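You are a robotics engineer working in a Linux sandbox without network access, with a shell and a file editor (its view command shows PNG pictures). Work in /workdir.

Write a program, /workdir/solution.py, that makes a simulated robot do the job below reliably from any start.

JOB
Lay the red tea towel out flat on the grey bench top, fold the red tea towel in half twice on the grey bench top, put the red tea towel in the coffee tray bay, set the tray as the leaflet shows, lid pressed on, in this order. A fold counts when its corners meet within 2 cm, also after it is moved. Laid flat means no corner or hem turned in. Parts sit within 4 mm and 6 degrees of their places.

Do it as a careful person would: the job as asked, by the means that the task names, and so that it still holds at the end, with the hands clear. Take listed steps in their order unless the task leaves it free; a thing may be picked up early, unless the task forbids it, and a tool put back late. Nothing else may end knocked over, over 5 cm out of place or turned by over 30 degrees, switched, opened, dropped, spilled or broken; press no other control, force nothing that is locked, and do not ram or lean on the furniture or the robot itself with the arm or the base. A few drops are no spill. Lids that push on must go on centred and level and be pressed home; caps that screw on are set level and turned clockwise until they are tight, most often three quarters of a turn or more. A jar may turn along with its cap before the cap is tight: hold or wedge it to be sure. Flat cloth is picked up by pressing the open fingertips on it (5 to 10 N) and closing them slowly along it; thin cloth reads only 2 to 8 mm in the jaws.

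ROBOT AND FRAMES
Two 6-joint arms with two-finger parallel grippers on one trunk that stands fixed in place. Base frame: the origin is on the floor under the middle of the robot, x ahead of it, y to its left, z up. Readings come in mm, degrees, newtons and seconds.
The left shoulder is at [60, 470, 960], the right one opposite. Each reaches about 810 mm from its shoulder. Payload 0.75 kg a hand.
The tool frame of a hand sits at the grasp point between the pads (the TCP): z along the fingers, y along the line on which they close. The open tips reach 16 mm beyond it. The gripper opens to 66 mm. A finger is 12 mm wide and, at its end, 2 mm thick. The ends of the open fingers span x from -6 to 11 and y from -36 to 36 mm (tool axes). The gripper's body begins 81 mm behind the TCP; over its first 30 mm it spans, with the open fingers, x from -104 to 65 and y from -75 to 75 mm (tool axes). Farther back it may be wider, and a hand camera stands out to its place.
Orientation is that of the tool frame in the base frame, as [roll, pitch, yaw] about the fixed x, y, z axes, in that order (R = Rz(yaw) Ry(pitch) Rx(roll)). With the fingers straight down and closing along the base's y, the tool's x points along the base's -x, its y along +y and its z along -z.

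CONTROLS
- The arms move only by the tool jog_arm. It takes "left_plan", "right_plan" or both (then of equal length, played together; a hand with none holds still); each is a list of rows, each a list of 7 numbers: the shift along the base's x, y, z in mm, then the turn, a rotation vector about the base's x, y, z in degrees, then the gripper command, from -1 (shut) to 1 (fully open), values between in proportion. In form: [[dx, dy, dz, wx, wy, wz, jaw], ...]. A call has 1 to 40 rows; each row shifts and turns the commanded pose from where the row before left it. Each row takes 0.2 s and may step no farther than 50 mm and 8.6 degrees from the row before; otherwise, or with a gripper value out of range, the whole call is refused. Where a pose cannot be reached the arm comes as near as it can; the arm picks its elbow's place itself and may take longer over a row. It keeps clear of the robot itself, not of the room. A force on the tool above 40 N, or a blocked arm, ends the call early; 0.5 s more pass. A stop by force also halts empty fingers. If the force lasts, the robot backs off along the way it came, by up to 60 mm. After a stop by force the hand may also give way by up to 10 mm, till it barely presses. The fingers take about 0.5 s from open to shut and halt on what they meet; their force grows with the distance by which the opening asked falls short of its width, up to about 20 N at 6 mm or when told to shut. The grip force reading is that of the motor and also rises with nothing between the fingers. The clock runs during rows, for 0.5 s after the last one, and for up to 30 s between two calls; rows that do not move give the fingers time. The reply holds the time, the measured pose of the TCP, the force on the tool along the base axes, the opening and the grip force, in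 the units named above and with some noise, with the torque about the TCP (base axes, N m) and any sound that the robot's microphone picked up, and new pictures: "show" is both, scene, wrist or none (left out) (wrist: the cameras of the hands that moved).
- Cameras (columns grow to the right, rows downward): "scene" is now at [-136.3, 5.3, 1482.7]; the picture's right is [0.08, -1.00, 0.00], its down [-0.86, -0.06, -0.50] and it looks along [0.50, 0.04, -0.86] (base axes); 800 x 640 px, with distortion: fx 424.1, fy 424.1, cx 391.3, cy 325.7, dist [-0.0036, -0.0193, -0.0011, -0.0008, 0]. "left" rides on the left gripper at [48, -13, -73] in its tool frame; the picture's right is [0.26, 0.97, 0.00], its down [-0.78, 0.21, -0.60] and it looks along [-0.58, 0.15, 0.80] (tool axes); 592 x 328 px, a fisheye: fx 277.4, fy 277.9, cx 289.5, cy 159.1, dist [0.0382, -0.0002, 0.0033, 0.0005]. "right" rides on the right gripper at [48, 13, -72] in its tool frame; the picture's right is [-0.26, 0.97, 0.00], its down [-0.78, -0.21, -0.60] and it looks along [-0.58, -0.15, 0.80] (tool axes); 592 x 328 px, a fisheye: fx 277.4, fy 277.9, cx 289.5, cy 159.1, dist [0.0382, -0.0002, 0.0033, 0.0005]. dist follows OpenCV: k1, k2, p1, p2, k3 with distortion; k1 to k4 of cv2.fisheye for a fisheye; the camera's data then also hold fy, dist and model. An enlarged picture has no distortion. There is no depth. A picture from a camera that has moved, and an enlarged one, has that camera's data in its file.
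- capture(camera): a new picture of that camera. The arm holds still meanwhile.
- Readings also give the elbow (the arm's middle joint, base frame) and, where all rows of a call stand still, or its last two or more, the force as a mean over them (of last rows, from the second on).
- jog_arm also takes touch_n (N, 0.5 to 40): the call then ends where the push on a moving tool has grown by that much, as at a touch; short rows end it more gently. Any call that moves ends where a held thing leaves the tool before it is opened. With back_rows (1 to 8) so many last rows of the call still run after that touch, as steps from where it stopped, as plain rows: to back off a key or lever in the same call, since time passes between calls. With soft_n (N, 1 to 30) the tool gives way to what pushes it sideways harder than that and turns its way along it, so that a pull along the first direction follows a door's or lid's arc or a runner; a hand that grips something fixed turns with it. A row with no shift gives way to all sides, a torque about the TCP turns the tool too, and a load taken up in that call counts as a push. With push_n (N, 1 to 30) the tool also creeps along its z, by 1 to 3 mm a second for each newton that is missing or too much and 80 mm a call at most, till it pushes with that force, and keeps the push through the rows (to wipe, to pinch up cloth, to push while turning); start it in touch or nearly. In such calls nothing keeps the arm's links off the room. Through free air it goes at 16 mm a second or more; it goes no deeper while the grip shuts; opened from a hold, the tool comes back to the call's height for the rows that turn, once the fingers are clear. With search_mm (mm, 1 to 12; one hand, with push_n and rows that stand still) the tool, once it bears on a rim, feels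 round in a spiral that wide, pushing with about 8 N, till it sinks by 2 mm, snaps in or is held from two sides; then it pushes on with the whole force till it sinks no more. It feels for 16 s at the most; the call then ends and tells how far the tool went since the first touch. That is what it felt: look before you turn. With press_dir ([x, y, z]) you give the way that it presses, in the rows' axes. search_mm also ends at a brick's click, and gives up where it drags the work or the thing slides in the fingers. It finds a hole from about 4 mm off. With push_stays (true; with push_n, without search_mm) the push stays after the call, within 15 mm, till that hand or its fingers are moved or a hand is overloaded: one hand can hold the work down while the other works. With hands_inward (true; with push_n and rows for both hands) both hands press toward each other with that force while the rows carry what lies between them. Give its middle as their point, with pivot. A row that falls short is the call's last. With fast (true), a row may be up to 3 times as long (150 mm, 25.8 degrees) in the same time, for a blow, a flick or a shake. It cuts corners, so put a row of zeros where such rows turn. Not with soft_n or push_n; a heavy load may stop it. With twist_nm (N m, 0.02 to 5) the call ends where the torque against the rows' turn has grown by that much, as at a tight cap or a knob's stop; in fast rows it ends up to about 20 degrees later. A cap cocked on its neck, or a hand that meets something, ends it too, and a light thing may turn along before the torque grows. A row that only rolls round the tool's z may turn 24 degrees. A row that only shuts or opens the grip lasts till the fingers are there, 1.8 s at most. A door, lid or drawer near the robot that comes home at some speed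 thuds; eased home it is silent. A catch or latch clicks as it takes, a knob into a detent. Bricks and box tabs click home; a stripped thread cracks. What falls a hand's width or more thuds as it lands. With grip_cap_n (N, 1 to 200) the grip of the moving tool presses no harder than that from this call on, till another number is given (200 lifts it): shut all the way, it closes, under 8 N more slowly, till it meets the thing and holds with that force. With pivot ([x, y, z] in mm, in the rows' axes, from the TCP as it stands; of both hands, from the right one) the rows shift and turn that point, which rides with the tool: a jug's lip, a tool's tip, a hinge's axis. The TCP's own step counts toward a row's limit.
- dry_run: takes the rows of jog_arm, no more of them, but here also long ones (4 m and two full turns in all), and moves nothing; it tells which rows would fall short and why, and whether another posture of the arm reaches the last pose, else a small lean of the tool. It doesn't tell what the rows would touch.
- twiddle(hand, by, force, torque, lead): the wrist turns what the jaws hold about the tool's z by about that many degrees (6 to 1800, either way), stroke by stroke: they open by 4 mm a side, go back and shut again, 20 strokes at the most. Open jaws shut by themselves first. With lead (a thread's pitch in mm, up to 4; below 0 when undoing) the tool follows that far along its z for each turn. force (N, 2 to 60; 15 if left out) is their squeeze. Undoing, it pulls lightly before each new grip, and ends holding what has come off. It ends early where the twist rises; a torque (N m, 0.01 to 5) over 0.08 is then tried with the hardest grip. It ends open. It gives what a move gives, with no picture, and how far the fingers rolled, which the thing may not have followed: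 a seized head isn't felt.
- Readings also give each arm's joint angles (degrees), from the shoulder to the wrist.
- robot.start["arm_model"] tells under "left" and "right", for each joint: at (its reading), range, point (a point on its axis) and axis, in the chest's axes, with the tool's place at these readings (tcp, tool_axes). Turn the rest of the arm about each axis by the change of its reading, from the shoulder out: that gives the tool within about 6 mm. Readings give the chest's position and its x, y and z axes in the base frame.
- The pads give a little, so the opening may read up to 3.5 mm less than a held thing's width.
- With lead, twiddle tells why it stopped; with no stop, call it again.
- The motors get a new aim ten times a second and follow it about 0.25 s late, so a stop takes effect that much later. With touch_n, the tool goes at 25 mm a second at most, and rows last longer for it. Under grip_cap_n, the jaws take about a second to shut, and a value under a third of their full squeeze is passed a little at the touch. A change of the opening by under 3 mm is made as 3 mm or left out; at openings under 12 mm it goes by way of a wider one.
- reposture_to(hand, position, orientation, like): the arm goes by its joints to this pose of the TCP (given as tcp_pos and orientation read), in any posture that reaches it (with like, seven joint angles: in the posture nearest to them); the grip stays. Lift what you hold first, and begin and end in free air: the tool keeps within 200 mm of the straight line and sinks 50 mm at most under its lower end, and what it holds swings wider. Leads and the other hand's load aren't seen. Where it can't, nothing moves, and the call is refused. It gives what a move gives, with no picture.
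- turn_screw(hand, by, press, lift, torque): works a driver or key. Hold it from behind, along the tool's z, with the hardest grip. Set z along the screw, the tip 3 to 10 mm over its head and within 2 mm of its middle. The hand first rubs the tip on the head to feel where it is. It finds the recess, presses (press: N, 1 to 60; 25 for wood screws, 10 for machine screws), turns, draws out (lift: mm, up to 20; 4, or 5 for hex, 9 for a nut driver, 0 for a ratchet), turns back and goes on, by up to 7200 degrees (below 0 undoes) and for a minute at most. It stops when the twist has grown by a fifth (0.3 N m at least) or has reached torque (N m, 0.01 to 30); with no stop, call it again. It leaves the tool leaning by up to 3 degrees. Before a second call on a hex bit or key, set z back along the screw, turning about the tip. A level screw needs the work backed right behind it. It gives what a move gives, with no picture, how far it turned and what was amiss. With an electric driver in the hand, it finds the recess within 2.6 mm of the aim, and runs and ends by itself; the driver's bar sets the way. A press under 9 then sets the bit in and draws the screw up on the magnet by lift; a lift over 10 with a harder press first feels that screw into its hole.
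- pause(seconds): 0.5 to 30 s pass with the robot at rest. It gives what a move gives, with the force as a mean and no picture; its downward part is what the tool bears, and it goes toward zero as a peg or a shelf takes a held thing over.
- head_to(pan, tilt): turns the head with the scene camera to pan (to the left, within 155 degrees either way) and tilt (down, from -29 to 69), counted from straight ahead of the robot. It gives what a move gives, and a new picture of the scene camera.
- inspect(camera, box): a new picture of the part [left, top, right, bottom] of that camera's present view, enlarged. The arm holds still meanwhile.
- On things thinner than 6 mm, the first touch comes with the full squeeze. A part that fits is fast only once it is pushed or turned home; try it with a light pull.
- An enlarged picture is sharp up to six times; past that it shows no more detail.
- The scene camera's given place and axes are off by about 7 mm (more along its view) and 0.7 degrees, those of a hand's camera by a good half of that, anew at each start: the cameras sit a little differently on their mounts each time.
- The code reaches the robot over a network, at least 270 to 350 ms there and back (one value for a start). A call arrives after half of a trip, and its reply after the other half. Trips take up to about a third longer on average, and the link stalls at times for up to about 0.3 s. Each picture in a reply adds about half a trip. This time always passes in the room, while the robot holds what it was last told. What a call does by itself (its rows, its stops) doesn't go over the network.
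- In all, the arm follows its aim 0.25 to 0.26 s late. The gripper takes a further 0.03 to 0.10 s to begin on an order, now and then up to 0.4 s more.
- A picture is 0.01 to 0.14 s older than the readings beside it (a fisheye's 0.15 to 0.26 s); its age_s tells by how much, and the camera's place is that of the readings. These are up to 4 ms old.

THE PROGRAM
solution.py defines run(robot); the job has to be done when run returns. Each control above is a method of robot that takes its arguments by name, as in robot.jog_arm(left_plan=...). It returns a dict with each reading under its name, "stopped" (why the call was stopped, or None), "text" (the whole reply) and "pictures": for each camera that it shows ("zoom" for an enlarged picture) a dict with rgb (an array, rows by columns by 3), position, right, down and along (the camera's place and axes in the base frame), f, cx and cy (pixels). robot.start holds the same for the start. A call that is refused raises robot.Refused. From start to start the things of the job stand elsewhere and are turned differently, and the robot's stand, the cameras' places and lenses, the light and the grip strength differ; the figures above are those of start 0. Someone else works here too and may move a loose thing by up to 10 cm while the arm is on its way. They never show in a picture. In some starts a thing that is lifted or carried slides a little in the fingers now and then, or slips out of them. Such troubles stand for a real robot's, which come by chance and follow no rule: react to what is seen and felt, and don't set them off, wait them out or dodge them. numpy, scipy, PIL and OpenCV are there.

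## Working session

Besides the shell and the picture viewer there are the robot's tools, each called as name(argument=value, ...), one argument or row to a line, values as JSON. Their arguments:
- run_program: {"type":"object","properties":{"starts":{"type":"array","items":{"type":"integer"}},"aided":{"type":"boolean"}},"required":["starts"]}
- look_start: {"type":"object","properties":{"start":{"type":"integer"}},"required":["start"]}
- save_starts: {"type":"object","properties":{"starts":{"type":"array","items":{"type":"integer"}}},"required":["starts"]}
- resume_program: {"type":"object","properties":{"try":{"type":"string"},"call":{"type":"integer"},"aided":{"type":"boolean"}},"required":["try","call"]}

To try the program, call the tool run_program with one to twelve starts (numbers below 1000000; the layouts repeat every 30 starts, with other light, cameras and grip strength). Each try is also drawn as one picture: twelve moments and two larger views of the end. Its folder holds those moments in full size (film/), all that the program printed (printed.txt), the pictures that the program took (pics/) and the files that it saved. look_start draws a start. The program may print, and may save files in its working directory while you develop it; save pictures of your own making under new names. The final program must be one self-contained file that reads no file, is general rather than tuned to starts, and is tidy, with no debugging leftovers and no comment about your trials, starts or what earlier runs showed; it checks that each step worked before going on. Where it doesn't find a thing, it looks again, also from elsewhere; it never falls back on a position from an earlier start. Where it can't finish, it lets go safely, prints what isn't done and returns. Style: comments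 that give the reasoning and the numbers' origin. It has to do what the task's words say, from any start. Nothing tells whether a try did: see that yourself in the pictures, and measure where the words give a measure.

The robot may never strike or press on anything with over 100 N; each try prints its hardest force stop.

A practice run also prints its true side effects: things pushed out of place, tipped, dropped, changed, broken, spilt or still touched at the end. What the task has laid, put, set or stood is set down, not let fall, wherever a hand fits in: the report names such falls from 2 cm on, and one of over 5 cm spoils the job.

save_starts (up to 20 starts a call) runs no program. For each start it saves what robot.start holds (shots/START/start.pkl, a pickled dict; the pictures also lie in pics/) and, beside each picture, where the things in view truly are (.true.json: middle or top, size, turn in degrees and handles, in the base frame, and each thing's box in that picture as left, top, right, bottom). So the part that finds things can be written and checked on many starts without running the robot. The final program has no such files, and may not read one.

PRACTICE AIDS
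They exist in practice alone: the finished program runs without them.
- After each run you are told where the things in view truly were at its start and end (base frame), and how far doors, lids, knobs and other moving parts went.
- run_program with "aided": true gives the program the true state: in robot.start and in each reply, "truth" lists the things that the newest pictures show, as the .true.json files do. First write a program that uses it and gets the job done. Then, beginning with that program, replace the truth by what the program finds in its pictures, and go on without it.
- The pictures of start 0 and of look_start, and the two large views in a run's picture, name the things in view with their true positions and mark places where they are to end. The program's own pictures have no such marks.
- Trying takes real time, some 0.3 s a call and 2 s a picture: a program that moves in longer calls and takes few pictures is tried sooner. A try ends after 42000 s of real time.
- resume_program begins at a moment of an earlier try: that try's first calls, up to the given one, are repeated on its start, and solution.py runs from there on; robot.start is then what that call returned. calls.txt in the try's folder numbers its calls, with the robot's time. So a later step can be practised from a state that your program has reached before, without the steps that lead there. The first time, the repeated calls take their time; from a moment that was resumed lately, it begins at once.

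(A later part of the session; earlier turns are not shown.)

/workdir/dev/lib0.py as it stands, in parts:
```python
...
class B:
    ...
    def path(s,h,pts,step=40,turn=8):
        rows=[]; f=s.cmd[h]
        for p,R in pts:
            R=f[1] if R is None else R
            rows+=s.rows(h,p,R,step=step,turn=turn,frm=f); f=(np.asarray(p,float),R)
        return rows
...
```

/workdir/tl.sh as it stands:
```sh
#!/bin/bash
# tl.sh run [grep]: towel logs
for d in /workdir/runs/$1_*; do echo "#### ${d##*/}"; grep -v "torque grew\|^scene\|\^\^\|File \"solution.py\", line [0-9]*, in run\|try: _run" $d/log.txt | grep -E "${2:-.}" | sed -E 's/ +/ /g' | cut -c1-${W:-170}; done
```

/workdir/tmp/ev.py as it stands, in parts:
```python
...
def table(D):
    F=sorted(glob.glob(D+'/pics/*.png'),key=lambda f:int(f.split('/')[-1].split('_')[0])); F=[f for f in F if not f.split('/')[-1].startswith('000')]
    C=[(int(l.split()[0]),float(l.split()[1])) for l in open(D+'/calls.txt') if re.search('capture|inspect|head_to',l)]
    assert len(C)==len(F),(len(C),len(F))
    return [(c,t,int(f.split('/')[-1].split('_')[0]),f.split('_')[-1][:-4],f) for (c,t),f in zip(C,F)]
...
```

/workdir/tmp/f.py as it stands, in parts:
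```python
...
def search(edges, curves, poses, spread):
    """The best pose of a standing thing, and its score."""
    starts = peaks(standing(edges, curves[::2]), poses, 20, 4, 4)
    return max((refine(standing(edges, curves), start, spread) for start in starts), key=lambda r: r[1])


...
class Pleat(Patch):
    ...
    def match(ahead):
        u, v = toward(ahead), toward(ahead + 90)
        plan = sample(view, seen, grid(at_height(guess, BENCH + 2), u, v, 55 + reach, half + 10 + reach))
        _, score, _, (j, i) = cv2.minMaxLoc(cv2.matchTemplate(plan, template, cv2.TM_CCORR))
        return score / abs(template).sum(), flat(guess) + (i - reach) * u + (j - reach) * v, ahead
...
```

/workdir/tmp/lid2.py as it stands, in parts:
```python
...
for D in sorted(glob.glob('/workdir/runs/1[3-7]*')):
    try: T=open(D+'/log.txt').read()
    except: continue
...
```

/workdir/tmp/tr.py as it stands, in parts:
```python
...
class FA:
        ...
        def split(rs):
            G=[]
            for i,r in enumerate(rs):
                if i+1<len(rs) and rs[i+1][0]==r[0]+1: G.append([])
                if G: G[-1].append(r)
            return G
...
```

```bash
cd /workdir; W=170 ./tl.sh 175 "trace" | grep -v "^####" | sed 's/floor [0-9]* //' | awk '{s=$0; if ($NF>0.3) g[$3]++; else {b[$3]++; print s}} END {for (k in g) print k, g[k], b[k]}' | cut -c1-150; cat tmp/pp.py tmp/ev.py | cut -c1-200
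```

```text
294 trace l [ 8.6 -17.2] entry 297 off 30 end -15 24: E34 M22 40,38 40,30 40,30 40,24 40,23 40,22 40,21 28,22 creep 9 w 0.0
467 trace l [-47.1 11.6] entry 317 off -4 end 7 -6: E0 E0 M51 40,51 40,51 40,40 40,26 40,0 26,0 creep 0 w 0.0
701 trace l [-34. 9.9] entry 317 off 0 end 23 -12: E0 E0 M26 40,51 40,51 40,43 35,35 27,7 creep 4 w 0.0
l 32 3
r 43 
# pp.py cols S:a-b[:kind] | S:n,n ...  (run 172 default or RUNsS)
import sys,glob,cv2,numpy as np
cols=int(sys.argv[1]); ims=[]
for a in sys.argv[2:]:
    s,r,*k=a.split(':'); run,s=s.split('s') if 's' in s else ('172',s)
    F=sorted(glob.glob('/workdir/runs/%s_start%s/pics/*.png'%(run,s)),key=lambda f:int(f.split('/')[-1].split('_')[0]))
    for f in F:
        n=int(f.split('/')[-1].split('_')[0])
        ok=any((int(p.split('-')[0])<=n<=int(p.split('-')[-1])) for p in r.split(','))
        if ok and (not k or any(x in f.split('/')[-1] for x in k[0].split(','))):
            im=cv2.imread(f); w=1500//cols; im=cv2.resize(im,(w,int(w*im.shape[0]/im.shape[1])),interpolation=cv2.INTER_AREA)
            cv2.putText(im,'%s:%d'%(s,n),(3,14),0,.5,(0,255,255),1); ims.append(im)
rows=[]
for i in range(0,len(ims),cols):
    r=ims[i:i+cols]; h=max(x.shape[0] for x in r); o=np.zeros((h,1500//cols*cols,3),np.uint8)
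    for j,x in enumerate(r): o[:x.shape[0],j*x.shape[1]:(j+1)*x.shape[1]]=x
    rows.append(o)
cv2.imwrite('/workdir/tmp/m.png',np.vstack(rows)); print(len(ims))
# ev.py [RUN] : list of events with picture numbers
import sys,re,glob
def table(D):
    F=sorted(glob.glob(D+'/pics/*.png'),key=lambda f:int(f.split('/')[-1].split('_')[0])); F=[f for f in F if not f.split('/')[-1].startswith('000')]
    C=[(int(l.split()[0]),float(l.split()[1])) for l in open(D+'/calls.txt') if re.search('capture|inspect|head_to',l)]
    assert len(C)==len(F),(len(C),len(F))
    return [(c,t,int(f.split('/')[-1].split('_')[0]),f.split('_')[-1][:-4],f) for (c,t),f in zip(C,F)]
def events(D):
    return [(float(m[1]),m[2]) for m in (re.match(r'After (\d+) s, (.*?)\. Start',l) for l in open(D+'/printed.txt')) if m]
if __name__=='__main__':
  for D in sorted(glob.glob('/workdir/runs/%s_*'%sys.argv[1])):
    T=table(D)
    for t,e in events(D):
        if re.search(sys.argv[2],e):
            B=[r for r in T if r[1]<=t+.6][-int(sys.argv[3]):]
            print(D[-2:],int(t),e[:34],' '.join('%d%s'%(r[2],r[3][0]) for r in B))
```

```bash
cd /workdir; cat > tmp/sh.py <<'E'
# sh.py RUN regex back(list of offsets from last picture at/before the log line) cols [from to]
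import sys,re,glob,cv2,numpy as np
sys.path.insert(0,'/workdir/tmp')
from ev import table
run,rx,offs,cols=sys.argv[1],sys.argv[2],[int(x) for x in sys.argv[3].split(',')],int(sys.argv[4])
G=[]
for D in sorted(glob.glob('/workdir/runs/%s_*'%run)):
    T=table(D); last=0
    for l in open(D+'/log.txt'):
        m=re.match(r'(\d+) ',l)
        if m: last=int(m[1])
        if re.search(rx,l):
            i=max(k for k,r in enumerate(T) if r[0]<=last)
            if i+max(offs)<len(T): G.append([(D[-2:],T[i+o]) for o in offs])
if len(sys.argv)>5: G=[G[int(k)] for p in sys.argv[5].split(',') for k in range(int(p.split('-')[0]),min(len(G),int(p.split('-')[-1])+1))]
w=1600//cols; ims=[]
for g in G:
    for s,r in g:
        im=cv2.imread(r[4]); im=cv2.resize(im,(w,int(w*im.shape[0]/im.shape[1])),interpolation=cv2.INTER_AREA)
        cv2.putText(im,'%s:%d'%(s,r[2]),(3,14),0,.5,(0,255,255),1); ims.append(im)
rows=[]
for i in range(0,len(ims),cols):
    r=ims[i:i+cols]; h=max(x.shape[0] for x in r); o=np.zeros((h,w*cols,3),np.uint8)
    for j,x in enumerate(r): o[:x.shape[0],j*w:(j+1)*w]=x
    rows.append(o)
cv2.imwrite('/workdir/tmp/m.png',np.vstack(rows)); print(len(G))
E
python3 tmp/sh.py 175 "SHEET" 0 7; grep -h -A1 SHEET runs/175_*/log.txt | grep -v '^--' | paste - - | sed 's/  */ /g' | cut -c1-235 | nl -v0 -w2
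```

```text
42
 0	205 SHEET t=388 414,248,13 305,-17,1 593,-77,9 492,288,19 top 25 open 0.74	 sides short [76.6 -9.8 94.5 -3.5] blunt [ 2.3 4. 17.9 4.1] ang [137. 88. 67. 94.] area 0.765 4
 1	326 SHEET t=623 586,-67,1 591,294,1 295,321,3 293,-72,1 top 9 open 0.95	 sides short [-3.2 29. 0.5 -5.4] blunt [1. 2.7 2. 5.6] ang [92. 85. 96. 78.] area 0.958 4
 2	449 SHEET t=850 356,-106,1 286,276,1 575,341,1 645,-45,1 top 7 open 1.00	 sides short [ 3. -1.1 -2.4 2.3] blunt [1.4 1.1 3.6 1.4] ang [ 94. 88. 87. 101.] area 1.001 4
 3	689 SHEET t=1285 290,300,1 358,-69,1 631,-49,8 585,325,1 top 10 open 0.97	 sides short [ 5.3 8.1 -2.5 7.2] blunt [ 3.9 10.9 3.3 3.7] ang [ 88. 115. 87. 87.] area 0.979 5
 4	153 SHEET t=305 541,175,39 553,-202,26 320,-209,1 346,186,1 top 39 open 0.82	 sides short [-7. 2.5 53.1 34.9] blunt [1.4 3.4 0. 3.8] ang [91. 91. 5. 85.] area 0.830 4
 5	247 SHEET t=489 337,212,1 309,-181,1 532,-194,3 561,194,15 top 15 open 0.88	 sides short [-7.1 -5.3 36. 37.1] blunt [2.6 1.1 1.6 1.4] ang [94. 88. 84. 87.] area 0.883 4
 6	343 SHEET t=670 579,199,1 597,-192,1 300,-208,1 285,186,1 top 6 open 1.00	 sides short [-6. -4.1 -1.9 -1.9] blunt [1.3 3. 3.8 1. ] ang [92. 89. 86. 93.] area 1.016 4
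 7	118 SHEET t=238 276,187,1 299,-181,1 577,-181,8 571,201,1 top 8 open 0.98	 sides short [14.6 10. 1.5 3.6] blunt [2.1 9.5 1.4 4.7] ang [ 93. 112. 91. 94.] area 0.977 5
 8	212 SHEET t=419 587,179,7 583,-205,12 293,-209,1 294,184,1 top 12 open 0.98	 sides short [-1.1 0.5 -0.3 1.2] blunt [1.8 1.6 2.1 2.4] ang [92. 96. 87. 96.] area 1.002 4
 9	609 SHEET t=1158 577,-231,1 580,150,1 285,168,1 292,-221,3 top 8 open 0.97	 sides short [-0.1 9.2 0. 0.8] blunt [ 2.7 1.7 2.1 11.8] ang [ 85. 91. 100. 75.] area 0.968 4
10	116 SHEET t=243 386,235,1 285,-149,1 577,-201,1 597,185,6 top 19 open 0.88	 sides short [-9.3 -4.5 78.6 -0.9] blunt [2.5 3.1 8.6 1.8] ang [89. 90. 73. 87.] area 0.867 4
11	222 SHEET t=438 574,195,1 597,-189,2 302,-215,1 279,182,1 top 8 open 1.00	 sides short [-8.5 6.9 0.3 1.2] blunt [1.2 1. 2.8 2.3] ang [90. 88. 89. 91.] area 0.994 4
12	470 SHEET t=891 291,-157,1 398,221,1 541,164,12 571,-213,10 top 28 open 0.86	 sides short [-3.8 28.9 75.3 3.3] blunt [2.7 3.1 3.6 3.1] ang [92. 90. 91. 96.] area 0.878 4
13	563 SHEET t=1066 523,-199,3 527,189,3 301,191,1 302,-199,1 top 9 open 0.87	 sides short [-0.3 -1.1 39.9 39.8] blunt [2.4 2.2 2.1 2.4] ang [87. 93. 90. 85.] area 0.860 4
14	669 SHEET t=1256 315,-206,1 301,189,1 596,193,1 608,-189,3 top 11 open 0.99	 sides short [-6.5 9.6 5.8 5.2] blunt [2.4 1.3 1.7 1.1] ang [ 91. 96. 106. 91.] area 0.994 5
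15	118 SHEET t=239 577,237,5 618,-143,2 328,-179,1 286,208,1 top 6 open 0.98	 sides short [ 4.1 10. -1.7 1.9] blunt [2. 0.9 2.3 1.2] ang [91. 93. 88. 99.] area 0.985 4
16	429 SHEET t=807 577,231,9 621,-146,1 327,-180,1 285,210,1 top 9 open 0.98	 sides short [ 0.2 10.2 -2.7 0.3] blunt [1.7 0.4 3.6 2.9] ang [92. 92. 89. 93.] area 0.987 4
17	211 SHEET t=435 575,284,1 603,-63,1 314,-124,1 291,260,15 top 20 open 0.93	 sides short [-1.4 40.9 6.3 0.5] blunt [8.6 2. 4.5 1.9] ang [ 93. 91. 87. 103.] area 0.947 5
18	335 SHEET t=657 289,250,1 331,-132,1 622,-95,1 580,280,1 top 11 open 0.97	 sides short [ 6.6 12.3 -8.8 2. ] blunt [4.5 2.3 8. 1. ] ang [86. 93. 83. 99.] area 0.981 4
19	431 SHEET t=839 595,267,1 601,-124,1 304,-124,1 306,259,15 top 15 open 1.00	 sides short [ 2. -0.2 -1.5 -0.4] blunt [10. 0.5 2.2 2. ] ang [93. 94. 91. 90.] area 1.004 4
20	525 SHEET t=1020 303,287,1 286,-106,1 582,-117,1 597,270,1 top 8 open 1.00	 sides short [-2.2 2.3 -7.3 -0.7] blunt [1.1 1.7 5.7 3.1] ang [92. 86. 91. 94.] area 1.008 4
21	119 SHEET t=239 283,210,1 336,-76,1 600,-153,1 567,208,11 top 20 open 0.87	 sides short [51.9 6.1 -2.5 10.6] blunt [ 1.5 5.1 9.6 13.3] ang [ 88. 118. 89. 42.] area 0.870 4
22	502 SHEET t=952 313,216,1 356,-157,1 581,-179,25 590,156,10 top 30 open 0.86	 sides short [ 6.3 42.8 -1.1 28.5] blunt [1.3 8. 9.2 0. ] ang [ 88. 118. 95. 12.] area 0.874 5
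23	592 SHEET t=1123 597,199,1 569,-165,14 300,-186,1 319,177,1 top 14 open 0.98	 sides short [ 6.6 19.4 7.6 -2.8] blunt [7. 4.6 5.8 4.3] ang [108. 80. 92. 114.] area 0.986 4
24	688 SHEET t=1295 300,220,1 329,-154,1 604,-166,7 585,214,11 top 11 open 0.99	 sides short [10.7 3. -0.3 -0.9] blunt [1.2 7. 5.7 2.1] ang [ 95. 118. 98. 87.] area 1.008 5
25	144 SHEET t=299 299,-134,1 278,255,1 573,263,1 595,-125,5 top 6 open 0.99	 sides short [-0.6 1. -1.5 -2.7] blunt [2.2 1.8 2.6 3.7] ang [85. 89. 87. 85.] area 0.988 4
26	464 SHEET t=908 324,-142,1 279,244,1 573,270,1 607,-110,19 top 19 open 0.98	 sides short [ 0.6 6.4 0. -5.8] blunt [1.4 1.7 1.2 1.4] ang [90. 96. 86. 86.] area 0.987 4
27	191 SHEET t=404 340,-224,4 288,166,1 585,176,1 525,-189,28 top 28 open 0.91	 sides short [-1.2 19.1 -3.9 65.6] blunt [1.7 1.4 1.6 3.8] ang [ 86. 93. 93. 105.] area 0.923 4
28	282 SHEET t=581 526,-198,9 555,191,3 333,206,3 302,-188,1 top 9 open 0.88	 sides short [-5.4 -1.8 34.9 35.2] blunt [1.2 2.2 2.1 1.6] ang [94. 86. 84. 87.] area 0.879 4
29	416 SHEET t=823 369,-250,5 354,143,1 580,145,4 554,-214,6 top 23 open 0.87	 sides short [-3. -2.4 32.5 62.7] blunt [ 1.6 2.2 1.1 10.4] ang [ 87. 94. 89. 110.] area 0.878 4
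30	512 SHEET t=1005 597,-200,1 598,183,1 302,188,2 302,-205,4 top 7 open 1.00	 sides short [-3. 6.1 -3.7 -1.6] blunt [1.6 3.4 2. 7.9] ang [93. 95. 92. 85.] area 1.014 4
31	166 SHEET t=317 376,322,1 353,-67,1 575,-81,6 601,300,3 top 14 open 0.86	 sides short [-3. -1.3 33. 36.6] blunt [4.6 2.4 1.7 3.2] ang [86. 90. 75. 88.] area 0.859 4
32	263 SHEET t=500 579,284,1 599,-107,1 305,-122,1 285,270,1 top 6 open 1.00	 sides short [-2.4 -4.1 1.3 2.1] blunt [2.5 1. 4.2 2.8] ang [92. 96. 86. 96.] area 1.007 4
33	533 SHEET t=986 306,-85,1 382,299,1 551,264,4 579,-107,14 top 21 open 0.82	 sides short [-4. 9.8 49.2 15.4] blunt [ 2.3 2.7 10.7 4.7] ang [92. 95. 69. 83.] area 0.849 4
34	625 SHEET t=1163 602,-117,1 579,272,10 287,258,1 313,-125,10 top 10 open 1.00	 sides short [-2.5 -3.5 -4.7 5.4] blunt [1.8 9. 2.3 3.2] ang [90. 93. 78. 91.] area 0.998 4
35	135 SHEET t=279 288,198,1 380,-124,3 611,-171,8 574,199,10 top 24 open 0.75	 sides short [57.3 9.7 -7.2 44.6] blunt [ 1. 3.6 11.6 0. ] ang [91. 90. 85. 22.] area 0.744 5
36	304 SHEET t=588 522,11,11 605,-175,35 339,-171,1 458,188,1 top 42 open 0.70	 sides short [ -4.5 54.2 172.9 -19.5] blunt [ 6.8 2.9 0. 13.4] ang [109. 90. 145. 49.] area 0.733 5
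37	400 SHEET t=771 304,231,1 305,-158,6 596,-165,2 593,217,10 top 10 open 0.98	 sides short [ 2. 1.5 -2. 8.6] blunt [1.1 4.1 3.9 2.9] ang [86. 99. 99. 93.] area 0.998 4
38	146 SHEET t=296 578,-195,5 600,191,2 305,206,3 287,-180,1 top 8 open 0.98	 sides short [ 3.6 3.2 -6.8 0.8] blunt [1.9 3.6 2.5 1.7] ang [92. 96. 90. 90.] area 1.002 4
39	383 SHEET t=722 567,206,1 554,-118,2 330,-214,1 290,163,21 top 21 open 0.95	 sides short [-2.4 0.7 28.1 70.3] blunt [2.5 1.8 3.2 1.9] ang [124. 95. 87. 135.] area 0.964 6
40	519 SHEET t=959 348,224,1 303,-167,1 595,-199,2 621,170,1 top 19 open 0.95	 sides short [-1.4 1.9 28.9 -3.8] blunt [1.9 2.2 3.3 1.9] ang [ 91. 94. 117. 90.] area 0.972 6
41	625 SHEET t=1151 581,201,10 596,-184,1 303,-206,1 291,183,16 top 16 open 1.00	 sides short [ 0.5 1.7 -5.4 -2.6] blunt [5.2 2.6 2.9 1.4] ang [109. 92. 78. 99.] area 1.016 4
```

View /workdir/tmp/m.png

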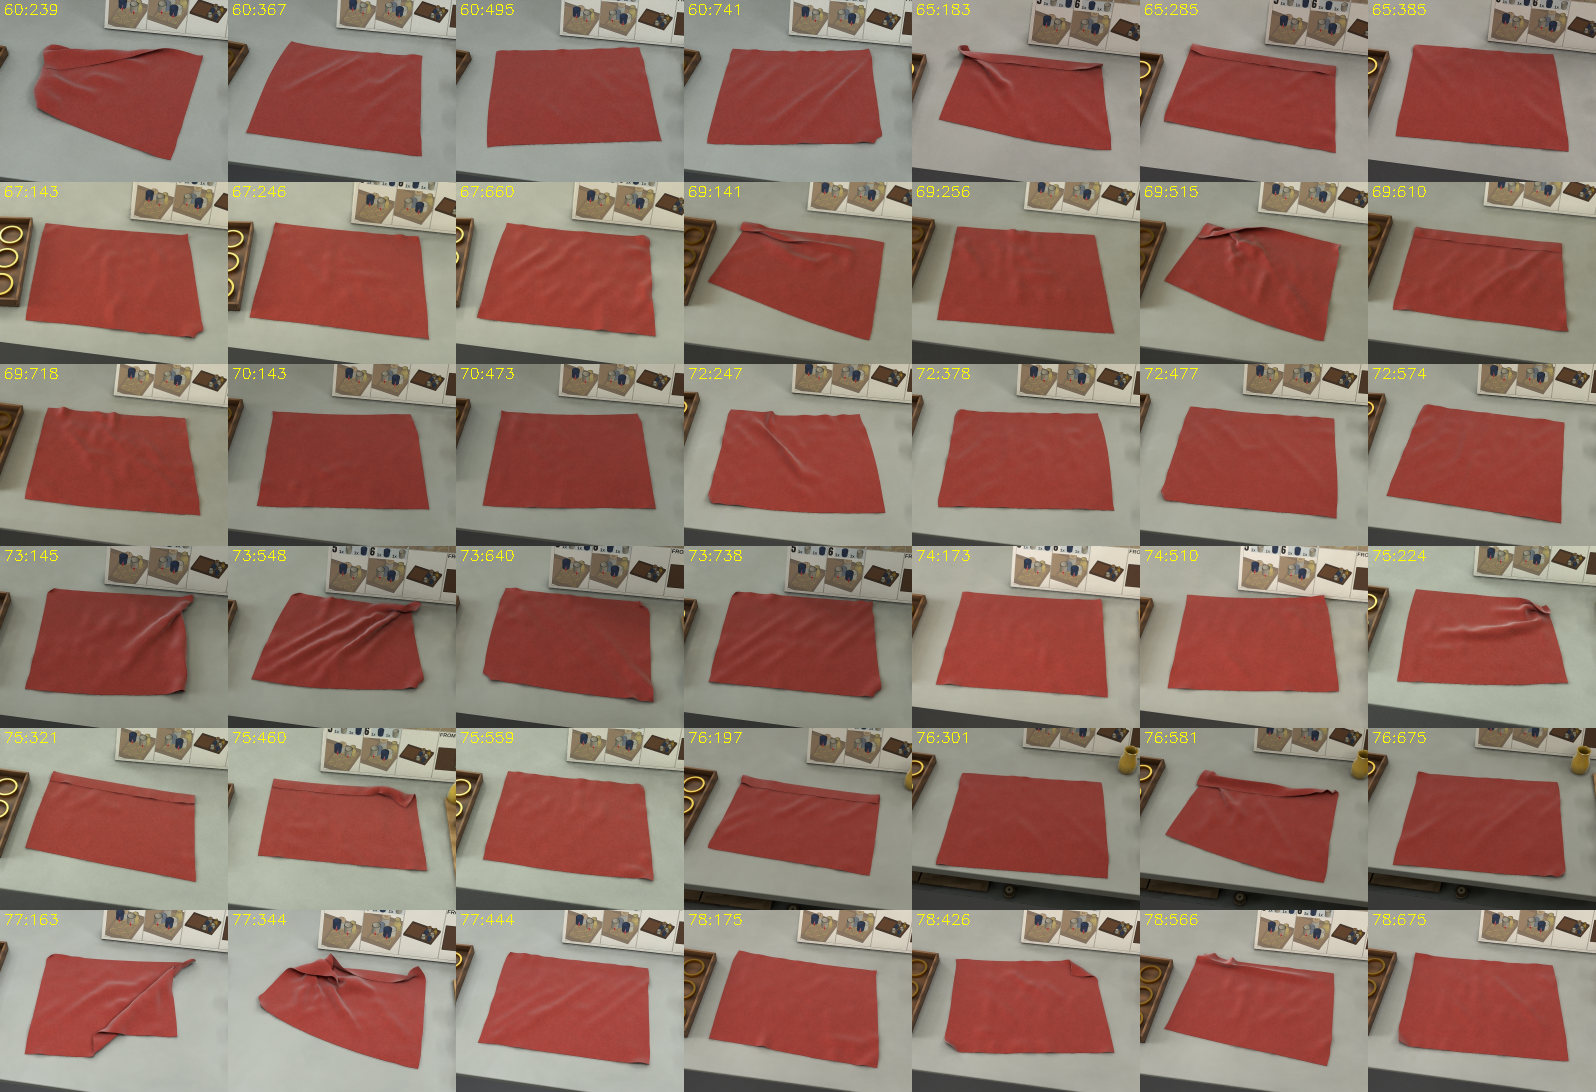

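```bash
cd /workdir; grep -n -A6 "def bites\|def held" dev/dbg.py | cut -c1-330; python3 tmp/sh.py 175 "SHEET" -4,-3,-2,0 8 4,5,10,12,13,28,29,31,33,40,6,32; grep -h -B2 SHEET runs/175_*/log.txt | grep -v '^--' | paste - - - | sed 's/  */ /g; s/t=.*top/top/' | cut -c1-200 | nl -v0 -w2
```

```text
71:def held(a,hem):
72-    a.look()
73-    if not towel(a.bot): return
74-    C=corners(a.bot); C=C[np.linalg.norm(C-a.tips,axis=1)<70]; s=np.sign(a.R[:,1]@hem.inward)
75-    L('     HOLD',a.name[0],'a%d d%d'%(hem.along,hem.depth),'w %.1f f %.0f'%(a.width,a.bot.now[a.name+'_grasp_force']),*['(%.0f %.0f %.0f)'%tuple((c-a.tips)@a.R*(1,s,-1)) for c in C])
76-def uv(b,h,tag=''):
77-    if not towel(b): return
--
89:def bites(b):
90-    C=corners(b)
91-    for a in (b.left,b.right):
92-        D=C[np.argsort(-a.side*C[:,1])[:2]]; D=D[np.argsort(D[:,2])]; L('   BITE',a.name[0],'%.0f'%(295-(a.tips[2]-D[0,2])),*['%.0f'%x for x in (D[1]-a.tips)*(1,a.side,1)],'%.0f'%np.linalg.norm(D[1]-D[0]))
93-def checked(b,v,c,u,w,ends,gap):
94-    C=corners(b); C=C[np.argsort(np.linalg.norm(C-c,axis=1))]; C=C[:2] if dist(C[2],c)>300 else C; _k[0]+=1
95-    L(_n[0],'   CHECK %.0f true %.0f (%.0f %.0f z%.0f)'%(gap,np.linalg.norm(C[:,None]-C,axis=2).max(),np.ptp(C@u),np.ptp(C@w),np.ptp(C[:,2])),*['%d,%d'%e for e in ends])
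12
 0	 BITE r 5 -4 31 -11 289	 span 17.072467958597144	205 SHEET top 25 open 0.74
 1	 BITE r 1 7 23 -5 289	 span 1.5657648801920914	326 SHEET top 9 open 0.95
 2	 BITE r 36 4 -8 35 296	 span 17.668890645843987	449 SHEET top 7 open 1.00
 3	 BITE r 47 4 13 25 274	 span 11.434416388816032	689 SHEET top 10 open 0.97
 4	 BITE r 15 0 24 9 290	 span 2.9821606230540283	153 SHEET top 39 open 0.82
 5	 BITE r 29 -0 21 27 293	 span 7.623998726267132	247 SHEET top 15 open 0.88
 6	 BITE r 30 0 14 31 296	 span 13.036244314866337	343 SHEET top 6 open 1.00
 7	 BITE r 10 -12 14 -3 283	 span -6.218498356712644	118 SHEET top 8 open 0.98
 8	 BITE r 32 -10 19 22 285	 span 17.088868245104322	212 SHEET top 12 open 0.98
 9	 BITE r 33 7 29 18 280	 span -6.285432857783235	609 SHEET top 8 open 0.97
10	 BITE r 14 -5 23 -1 285	 span 5.424126706053016	116 SHEET top 19 open 0.88
11	 BITE r 34 -3 -4 35 297	 span 18.860186612871132	222 SHEET top 8 open 1.00
12	 BITE r 17 -7 22 1 282	 span -5.055588602963439	470 SHEET top 28 open 0.86
13	 BITE r 30 -4 12 24 289	 span 20.676574058895596	563 SHEET top 9 open 0.87
14	 BITE r 40 -3 -0 41 297	 span 20.088415759747704	669 SHEET top 11 open 0.99
15	 BITE r 51 3 3 45 290	 span 14.365150429080131	118 SHEET top 6 open 0.98
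16	 BITE r 47 5 14 32 280	 span 9.526126529606643	429 SHEET top 9 open 0.98
17	 STOP 200 stopped in row 5 (right hand): the force on the tool passed its limit at 40 N (the readings are from	 span -28.32264593429693	211 SHEET top 20 open 0.93
18	 BITE r 44 1 26 41 292	 span 3.8955996188165045	335 SHEET top 11 open 0.97
19	 BITE r 31 1 34 24 289	 span 12.833900754562706	431 SHEET top 15 open 1.00
20	 BITE r 18 -1 34 14 292	 span 0.7479206766748234	525 SHEET top 8 open 1.00
21	 BITE r 65 8 12 10 260	 span -5.391519291886027	119 SHEET top 20 open 0.87
22	 BITE r 81 -5 11 33 248	 span -2.565955616420183	502 SHEET top 30 open 0.86
23	 BITE r 50 -23 16 16 261	 span 10.720806240721913	592 SHEET top 14 open 0.98
24	 BITE r 60 -10 15 42 278	 span 13.976890124829765	688 SHEET top 11 open 0.99
25	 BITE r 31 0 17 18 282	 span 1.7609056097804228	144 SHEET top 6 open 0.99
26	 BITE r 49 -1 10 42 289	 span 16.460384133792616	464 SHEET top 19 open 0.98
27	 BITE r 80 -14 22 4 220	 span -2.498911949716785	191 SHEET top 28 open 0.91
28	 BITE r 29 -4 22 31 297	 span 17.91057815508725	282 SHEET top 9 open 0.88
29	 BITE r 42 -10 22 21 274	 span 2.6461722506774095	416 SHEET top 23 open 0.87
30	 BITE r 24 0 15 26 297	 span 21.848327233535258	512 SHEET top 7 open 1.00
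31	 BITE r 49 -2 16 35 281	 span 7.012034710748935	166 SHEET top 14 open 0.86
32	 BITE r 36 -1 15 33 292	 span 14.880866230923743	263 SHEET top 6 open 1.00
33	 BITE r 37 -3 16 11 269	 span 1.7377975888880428	533 SHEET top 21 open 0.82
34	 BITE r 31 -5 29 24 288	 span 10.714564002477346	625 SHEET top 10 open 1.00
35	 span -6.3903198152020195	 129 left hand out of reach, approached as far as the arm can: row 1 (row 1: the arm can't take that pose from this posture; short by 0.0 mm and 	135 SHEET top 24 open 0.75
36	 BITE r 17 -2 7 13 292	 span -15.08585809023873	304 SHEET top 42 open 0.70
37	 BITE r 28 -0 18 20 287	 span 12.0917511821105	400 SHEET top 10 open 0.98
38	 BITE r 14 -18 11 5 287	 span 7.276189478420918	146 SHEET top 8 open 0.98
39	 BITE r 54 -4 5 34 278	 span 6.963270653880613	383 SHEET top 21 open 0.95
40	 BITE r 37 -3 -1 32 291	 span 19.564702236777578	519 SHEET top 19 open 0.95
41	 BITE r 34 -3 -0 29 292	 span 19.2763385088233	625 SHEET top 16 open 1.00
```

View /workdir/tmp/m.png

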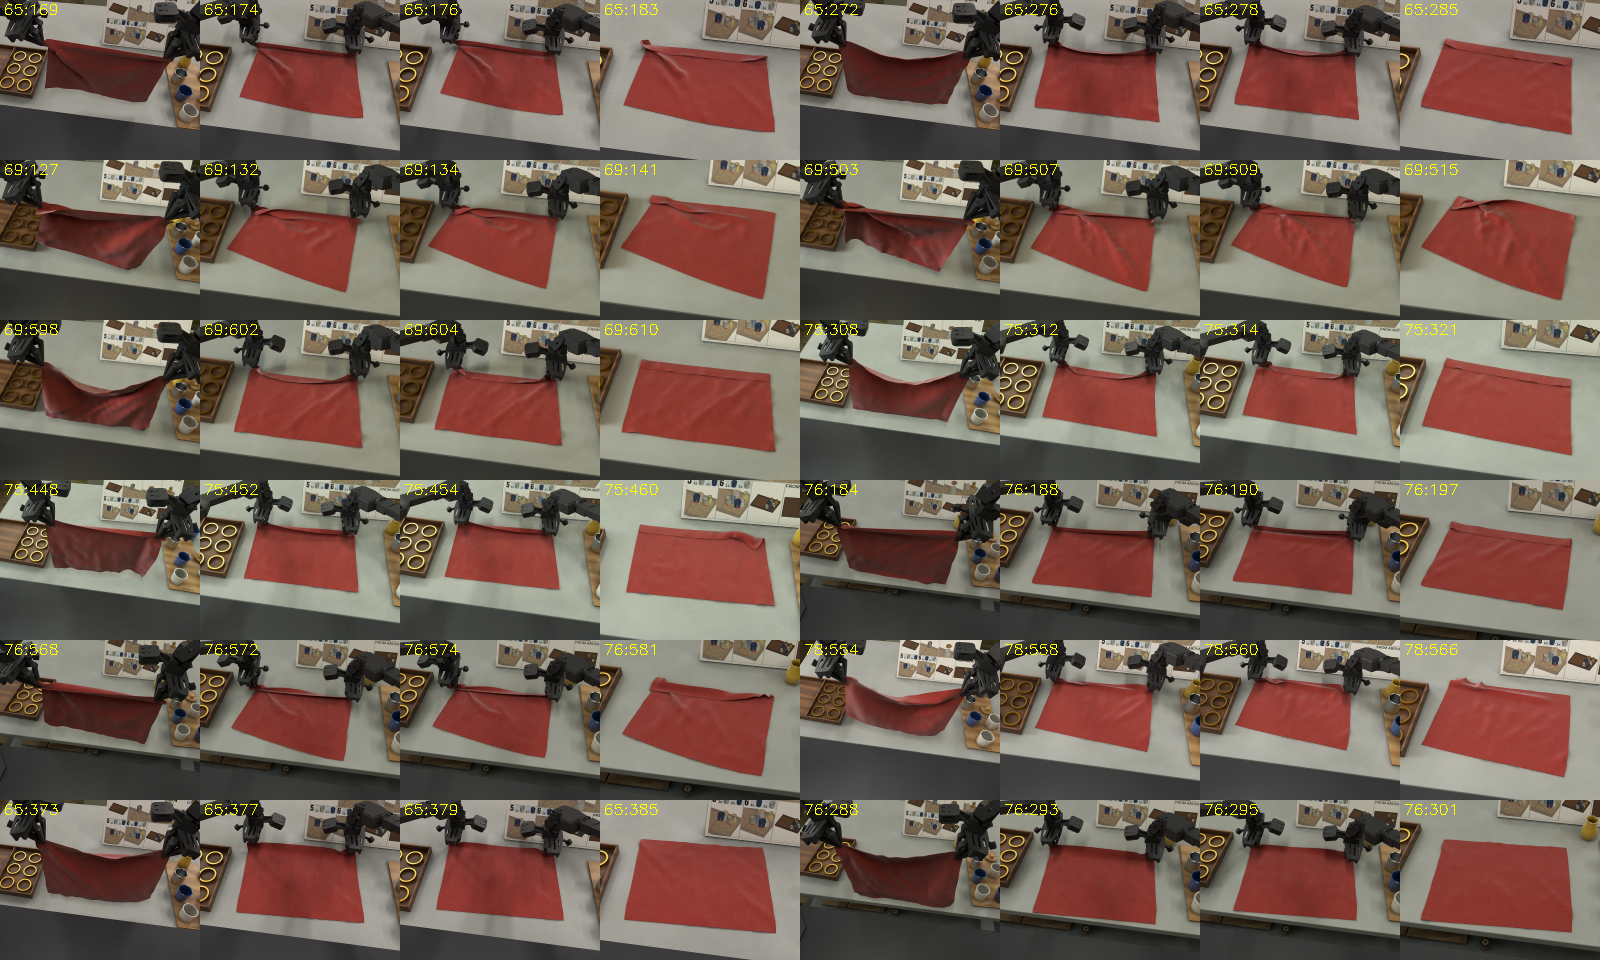

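```bash
cd /workdir; sed -n '/^class Arm/,$p' dev/core.py | grep -v '#D$' | sed -n '1,260p' | cut -c1-135 | awk '/def (joints|reaches|radial|bearing|calibrate|face|zoom|look)\(/{skip=1} /def (rows|move|go|settle|load|_|plan|arc|swing|grip|call|[a-z_]*)\(/{ if ($0 !~ /def (joints|reaches|radial|bearing|calibrate|face|zoom|look|arc|swing)\(/) skip=0; else skip=1} /^class/{skip=0} !skip'
```

```text
class Arm:
    """One arm. Every move is planned from the measured pose, with the joints' play taken up."""

    def __init__(self, bot, name):
        self.bot, self.name = bot, name
        self.side = 1 if name == "left" else -1
        self.shoulder = vec(60, 470 * self.side, 960)
        self.slack = np.zeros(3)    # the side of its play on which each joint rests, -1 to 1
        self.strain = np.zeros(6)   # how far each joint's command lies beyond it while the hand bears on something
        self.jaw = 1.0 if self.width > 30 else -1.0
        self.camera_error = np.zeros(6)
        self.creep = 0.0            # how far a scooped corner has been seen to slip along this hand's finger as it shuts

    p = property(lambda self: np.array(self.bot.now[self.name + "_tcp_pos"], float))
    R = property(lambda self: Rotation.from_euler("xyz", self.bot.now[self.name + "_orientation"], degrees=True).as_matrix())
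    tips = property(lambda self: self.p + self.R @ TIPS)
    width = property(lambda self: self.bot.now[self.name + "_gripper_width"])
    force = property(lambda self: np.array(self.bot.now[self.name + "_ft_force"], float))

    def pose(self, q):
        waist = about_z(q[0])
        fore = waist @ about_y(q[1] + q[2])
        R = fore @ about_z(q[3]) @ about_y(q[4]) @ about_z(q[5])
        upper = waist @ about_y(q[1] + CRANK)
        return self.shoulder + UPPER_ARM * upper[:, 2] + FOREARM * fore[:, 2] + HAND * R[:, 2], R

    def _aim(self, p, R):
        """The command that brings the arm to rest at a pose, given its sag and its play."""
        q = self.joints(p, R) + self.strain
        q[:3] += vec(0, -0.0022 * dist(p, self.shoulder), -0.5) + PLAY * self.slack
        return self.pose(q)

    def aims(self, way):
        """Commands for the present pose and for each (p, R) of a way."""
        p0, R0 = self.p, self.R
        out = [self._aim(p0, R0)]
        self.strain = np.zeros(6)
        for p, R in way:
            p, R = np.asarray(p, float), R0 if R is None else R
            t = 1 - min(1.0, 15 / (np.linalg.norm(p - p0) + 1e-6))
            change = (self.joints(p, R) - self.joints(p0 + (p - p0) * t, between(R0, R, t)))[:3]
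            self.slack = np.where(np.abs(change) > 0.09, np.sign(change), self.slack)
            out.append(self._aim(p, R))
            p0, R0 = p, R
        return out

    def move(self, *way, **how):
        return self.bot.move({self: way}, **how)

    def go(self, p, R=None, **how):
        return self.move((p, R), **how)

    def load(self, force):
        """Press with the fingertips by so much more. Each joint takes up just its share, so they do not skid."""
        q = self.joints(self.p, self.R)
        levers = np.array([(p + R @ TIPS - self.tips) / np.radians(0.1) for p, R in map(self.pose, q + 0.1 * np.eye(6))])
        p0, R0 = self.pose(q + self.strain)
        self.strain = self.strain + levers @ force / STIFFNESS
        p1, R1 = self.pose(q + self.strain)
        if self.rows([[*(p1 - p0) / 3, *rotation_vector(R1 @ R0.T) / 3, self.jaw]] * 3 + still(self, 3))["stopped"]:
            self.strain = np.zeros(6)
        return self.strain.any()

    def settle(self, p, R, within=1.5, tries=4, **how):
        """Go to a pose and correct until the reading agrees with it."""
        for _ in range(tries):
            self.go(p, R, **how)
            if np.linalg.norm(self.p - p) < within:
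                break

    def rows(self, rows, **options):
        return self.bot.rows({self: rows}, **options)

    def grip(self, width, **options):
        return self.rows([[0, 0, 0, 0, 0, 0, jaw_for(width)]], **options)

def still(arm, n):
    return [[0, 0, 0, 0, 0, 0, arm.jaw]] * n


def jaw_for(width):
    return float(np.clip(2 * width / FULL_WIDTH - 1, -1, 1))


class Undone(Exception):
    """A step did not come out as it should."""


class Bot:
    """The robot with its latest readings."""

    def __init__(self, robot):
        self.robot = robot
        self.now = dict(robot.start)
        self.scene = self.facing = None
        self.scene_error = np.zeros(6)
        self.left, self.right = Arm(self, "left"), Arm(self, "right")

    clock = property(lambda self: self.now["clock"])

    def call(self, control, **arguments):
        reply = getattr(self.robot, control)(**arguments)
        self.now.update(reply)
        if "scene" in reply.get("pictures", {}):
            self.scene = View(reply["pictures"]["scene"]).corrected(self.scene_error)
        return reply

    def rows(self, plans, **options):
        for arm, rows in plans.items():
            arm.jaw = rows[-1][6]
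        return self.call("jog_arm", **{arm.name + "_plan": np.array(rows, float).tolist() for arm, rows in plans.items()},
                         **options)

    def move(self, ways, step=35, twist=7.5, width=None, **options):
        """Move one arm or both in step through their waypoints; `step` is mm per 0.2 s row."""
        aims = {arm: arm.aims(way) for arm, way in ways.items()}
        plans, heads_for = {arm: [] for arm in ways}, []
        for i in range(len(next(iter(ways.values())))):
            legs = {arm: np.concatenate([a[i + 1][0] - a[i][0], rotation_vector(a[i + 1][1] @ a[i][1].T)])
                    for arm, a in aims.items()}
            n = int(np.ceil(max(max(np.linalg.norm(leg[:3]) / step, np.linalg.norm(leg[3:]) / twist, 1)
                                for leg in legs.values())))
            for arm, leg in legs.items():
                if width is not None:
                    arm.jaw = jaw_for(width)
                plans[arm] += [(leg / n).tolist() + [arm.jaw]] * n
            heads_for += [i] * n
        for first in range(0, len(heads_for), 40):
            reply = self.rows({arm: rows[first:first + 40] for arm, rows in plans.items()}, **options)
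            short = re.search(r"out of reach\D*row (\d+)", reply["text"])
            if reply["stopped"] or short:
                break
        if short and not reply["stopped"]:
            # A row that falls short ends its call. Its waypoint is tried again in finer turns, which a nearly
            # straight wrist needs, and after that it is left out.
            i = heads_for[first + int(short[1]) - 1] + (twist == FINE_TWIST)
            if i <= heads_for[-1]:
                return self.move({arm: way[i:] for arm, way in ways.items()}, step, FINE_TWIST, width, **options)
        return reply

def look_for(bot, name, pan, tilt, find):
    """What `find` returns with the head turned so. Where it finds nothing, the head looks again from either side."""
    for aside, lower in ((0, 0), (20, 4), (-20, -4)):
        bot.face(pan + aside, tilt + lower)
        try:
            found = find()
        except Undone:
            continue
        if found is not None:
            bot.face(pan, tilt)
            return found
    raise Undone(name + " is not in sight")
```

```bash
cd /workdir; python3 - <<'E'
import glob,re
for D in sorted(glob.glob('runs/175_*')):
    Ls=open(D+'/log.txt').read().split('\n')
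    for i,l in enumerate(Ls):
        if 'HELD 1' in l:
            j=i
            while j<len(Ls)-1 and 'FOLD1' not in Ls[j]: j+=1
            if j-i>30 or 'FOLD1' not in Ls[j]: continue
            print('##',D[-2:], ' | '.join(re.sub(r' +',' ',x).strip() for x in Ls[i-2:j+1] if re.search('HOLD|roll|lowB|beyond|FOLD1',x)))
E
python3 tmp/sh.py 175 "FOLD1" -2,0 6
```

```text
## 60 HOLD l a26 d24 w 1.9 f 22 (14 -3 30) | HOLD r a26 d24 w 1.9 f 22 (18 1 32) | 550 roll l80:155 r77:177 l73:152 r72:160 r65:159 r59:159 r53:159 r48:160 r41:160 r36:159 r30:158 r25:154 | lowB 135 140 | beyond 19 16 | 564 FOLD1 t=1047 492,-41,1 482,343,2 492,334,1 461,-54,1 top 19 open 0.52 GAP 13.0 34.0
## 65 HOLD l a28 d24 w 1.5 f 33 (14 -2 34) | HOLD r a15 d24 w 1.8 f 33 (18 2 31) | 434 roll l82:161 r82:170 l75:161 r74:169 l69:157 r68:169 l63:142 r63:150 | lowB 143 151 | beyond 10 -4 | 448 FOLD1 t=855 478,202,1 471,-185,1 466,-191,4 480,198,5 top 10 open 0.52 GAP 6.0 8.0
## 67 HOLD l a26 d24 w 1.6 f 33 (14 0 32) | HOLD r a29 d24 w 1.7 f 33 (26 -7 17) | 347 roll l80:158 r79:172 l74:157 r73:172 l68:157 r67:172 l62:156 r62:173 l55:156 r54:173 l49:155 r48:171 l44:151 r43:167 r37:152 | lowB 133 155 | beyond 20 -7 | 361 FOLD1 t=663 492,213,1 481,-177,8 483,-179,12 495,212,2 top 12 open 0.52 GAP 3.0 5.0
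## 69 HOLD l a25 d24 w 1.7 f 33 (7 -4 37) | HOLD r a21 d24 w 7.8 f 26 (14 -2 3) | 337 roll l82:161 r81:157 l76:162 r76:152 l69:157 l63:143 | lowB 145 131 | beyond 1 12 | 351 FOLD1 t=659 482,185,1 448,-206,1 465,-200,2 480,188,2 top 20 open 0.52 GAP 4.0 18.0
## 70 HOLD l a26 d24 w 1.7 f 33 (9 -3 33) | HOLD r a24 d24 w 1.7 f 33 (17 -3 33) | 221 roll l80:152 r80:169 r73:170 r67:170 r61:170 r56:168 r50:164 r43:156 r37:152 | lowB 134 147 | beyond 15 -2 | 235 FOLD1 t=434 490,225,5 468,-153,1 473,-155,4 470,232,2 top 20 open 0.50 GAP 6.0 21.0
## 70 HOLD l a24 d24 w 1.7 f 33 (16 1 18) | HOLD r a10 d24 w 1.7 f 33 (-4 -1 32) | 560 roll l80:169 r80:168 l76:163 r74:169 l70:156 r68:169 l64:157 r61:167 l59:157 r56:164 l52:157 r49:157 l47:158 r43:151 l41:158 l35:146 | lowB 139 148 | beyond 9 2 | 574 FOLD1 t=1034 502,216,6 475,-161,1 476,-162,8 498,220,6 top 14 open 0.51 GAP 6.0 7.0
## 72 HOLD l a21 d24 w 1.6 f 26 (4 -1 21) | HOLD r a22 d24 w 1.6 f 27 (17 1 43) | 626 roll l79:168 r80:165 l74:168 r74:162 l70:169 r67:159 l64:169 r61:156 l58:168 r55:151 l52:165 l46:149 | lowB 152 142 | beyond -2 8 | 640 FOLD1 t=1213 477,251,4 474,-140,3 481,-140,1 479,251,1 top 13 open 0.52 GAP 4.0 7.0
## 74 HOLD l a26 d24 w 1.6 f 34 (10 -3 29) | HOLD r a22 d24 w 1.6 f 33 (25 -1 -9) | 275 roll l81:174 r80:179 l74:169 r73:172 l68:163 r67:166 l63:161 r61:164 l56:162 r56:164 l50:161 r50:164 l44:158 r43:163 l37:145 r37:145 | lowB 139 146 | beyond 13 6 | 289 FOLD1 t=545 487,-106,19 492,273,4 492,277,1 501,-110,1 top 22 open 0.50 GAP 5.0 23.0
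## 74 HOLD l a29 d24 w 1.6 f 33 (14 -4 34) | HOLD r a22 d24 w 1.6 f 33 (15 -1 37) | 560 roll l81:165 r79:161 l75:165 r73:162 l69:165 r68:162 l62:164 r62:161 l56:163 r56:158 l51:149 r51:144 | lowB 146 144 | beyond 2 5 | 574 FOLD1 t=1103 472,-127,4 473,262,4 477,261,1 475,-122,2 top 11 open 0.50 GAP 5.0 6.0
## 76 HOLD l a24 d24 w 1.9 f 27 (12 -3 27) | HOLD r a22 d24 w 1.6 f 27 (10 -2 37) | 372 roll l81:154 r79:177 r72:174 r68:170 r61:165 r55:160 r49:158 r43:158 r37:158 r31:156 r25:152 | lowB 139 136 | beyond 6 6 | 386 FOLD1 t=697 495,278,1 473,-112,1 490,-102,3 477,284,13 top 19 open 0.52 GAP 20.0 22.0
## 77 HOLD l a16 d24 w 1.1 f 33 (-4 -1 35) | HOLD r a23 d24 w 1.8 f 33 (1 -1 20) | 508 roll l81:170 r81:184 l75:166 r79:184 l68:166 r74:175 l63:166 r68:168 l57:164 r62:165 l51:159 r56:165 l44:152 r49:166 r44:166 r38:163 r32:153 | lowB 146 145 | beyond 3 6 | 522 FOLD1 t=962 481,225,17 496,-151,3 493,-162,2 476,220,10 top 17 open 0.51 GAP 10.0 11.0
## 78 HOLD l a26 d24 w 1.5 f 24 (23 3 17) | HOLD r a19 d24 w 1.5 f 24 (-8 0 22) | 259 roll l76:157 r81:162 l72:158 r82:166 l68:158 r75:166 l61:158 r70:166 l55:158 r64:166 l49:157 r58:166 l43:151 r52:166 r47:165 r40:162 r35:157 r28:154 | lowB 139 148 | beyond 14 -0 | 273 FOLD1 t=499 478,-192,5 504,185,3 496,194,3 479,-177,17 top 17 open 0.50 GAP 12.0 19.0
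12
```

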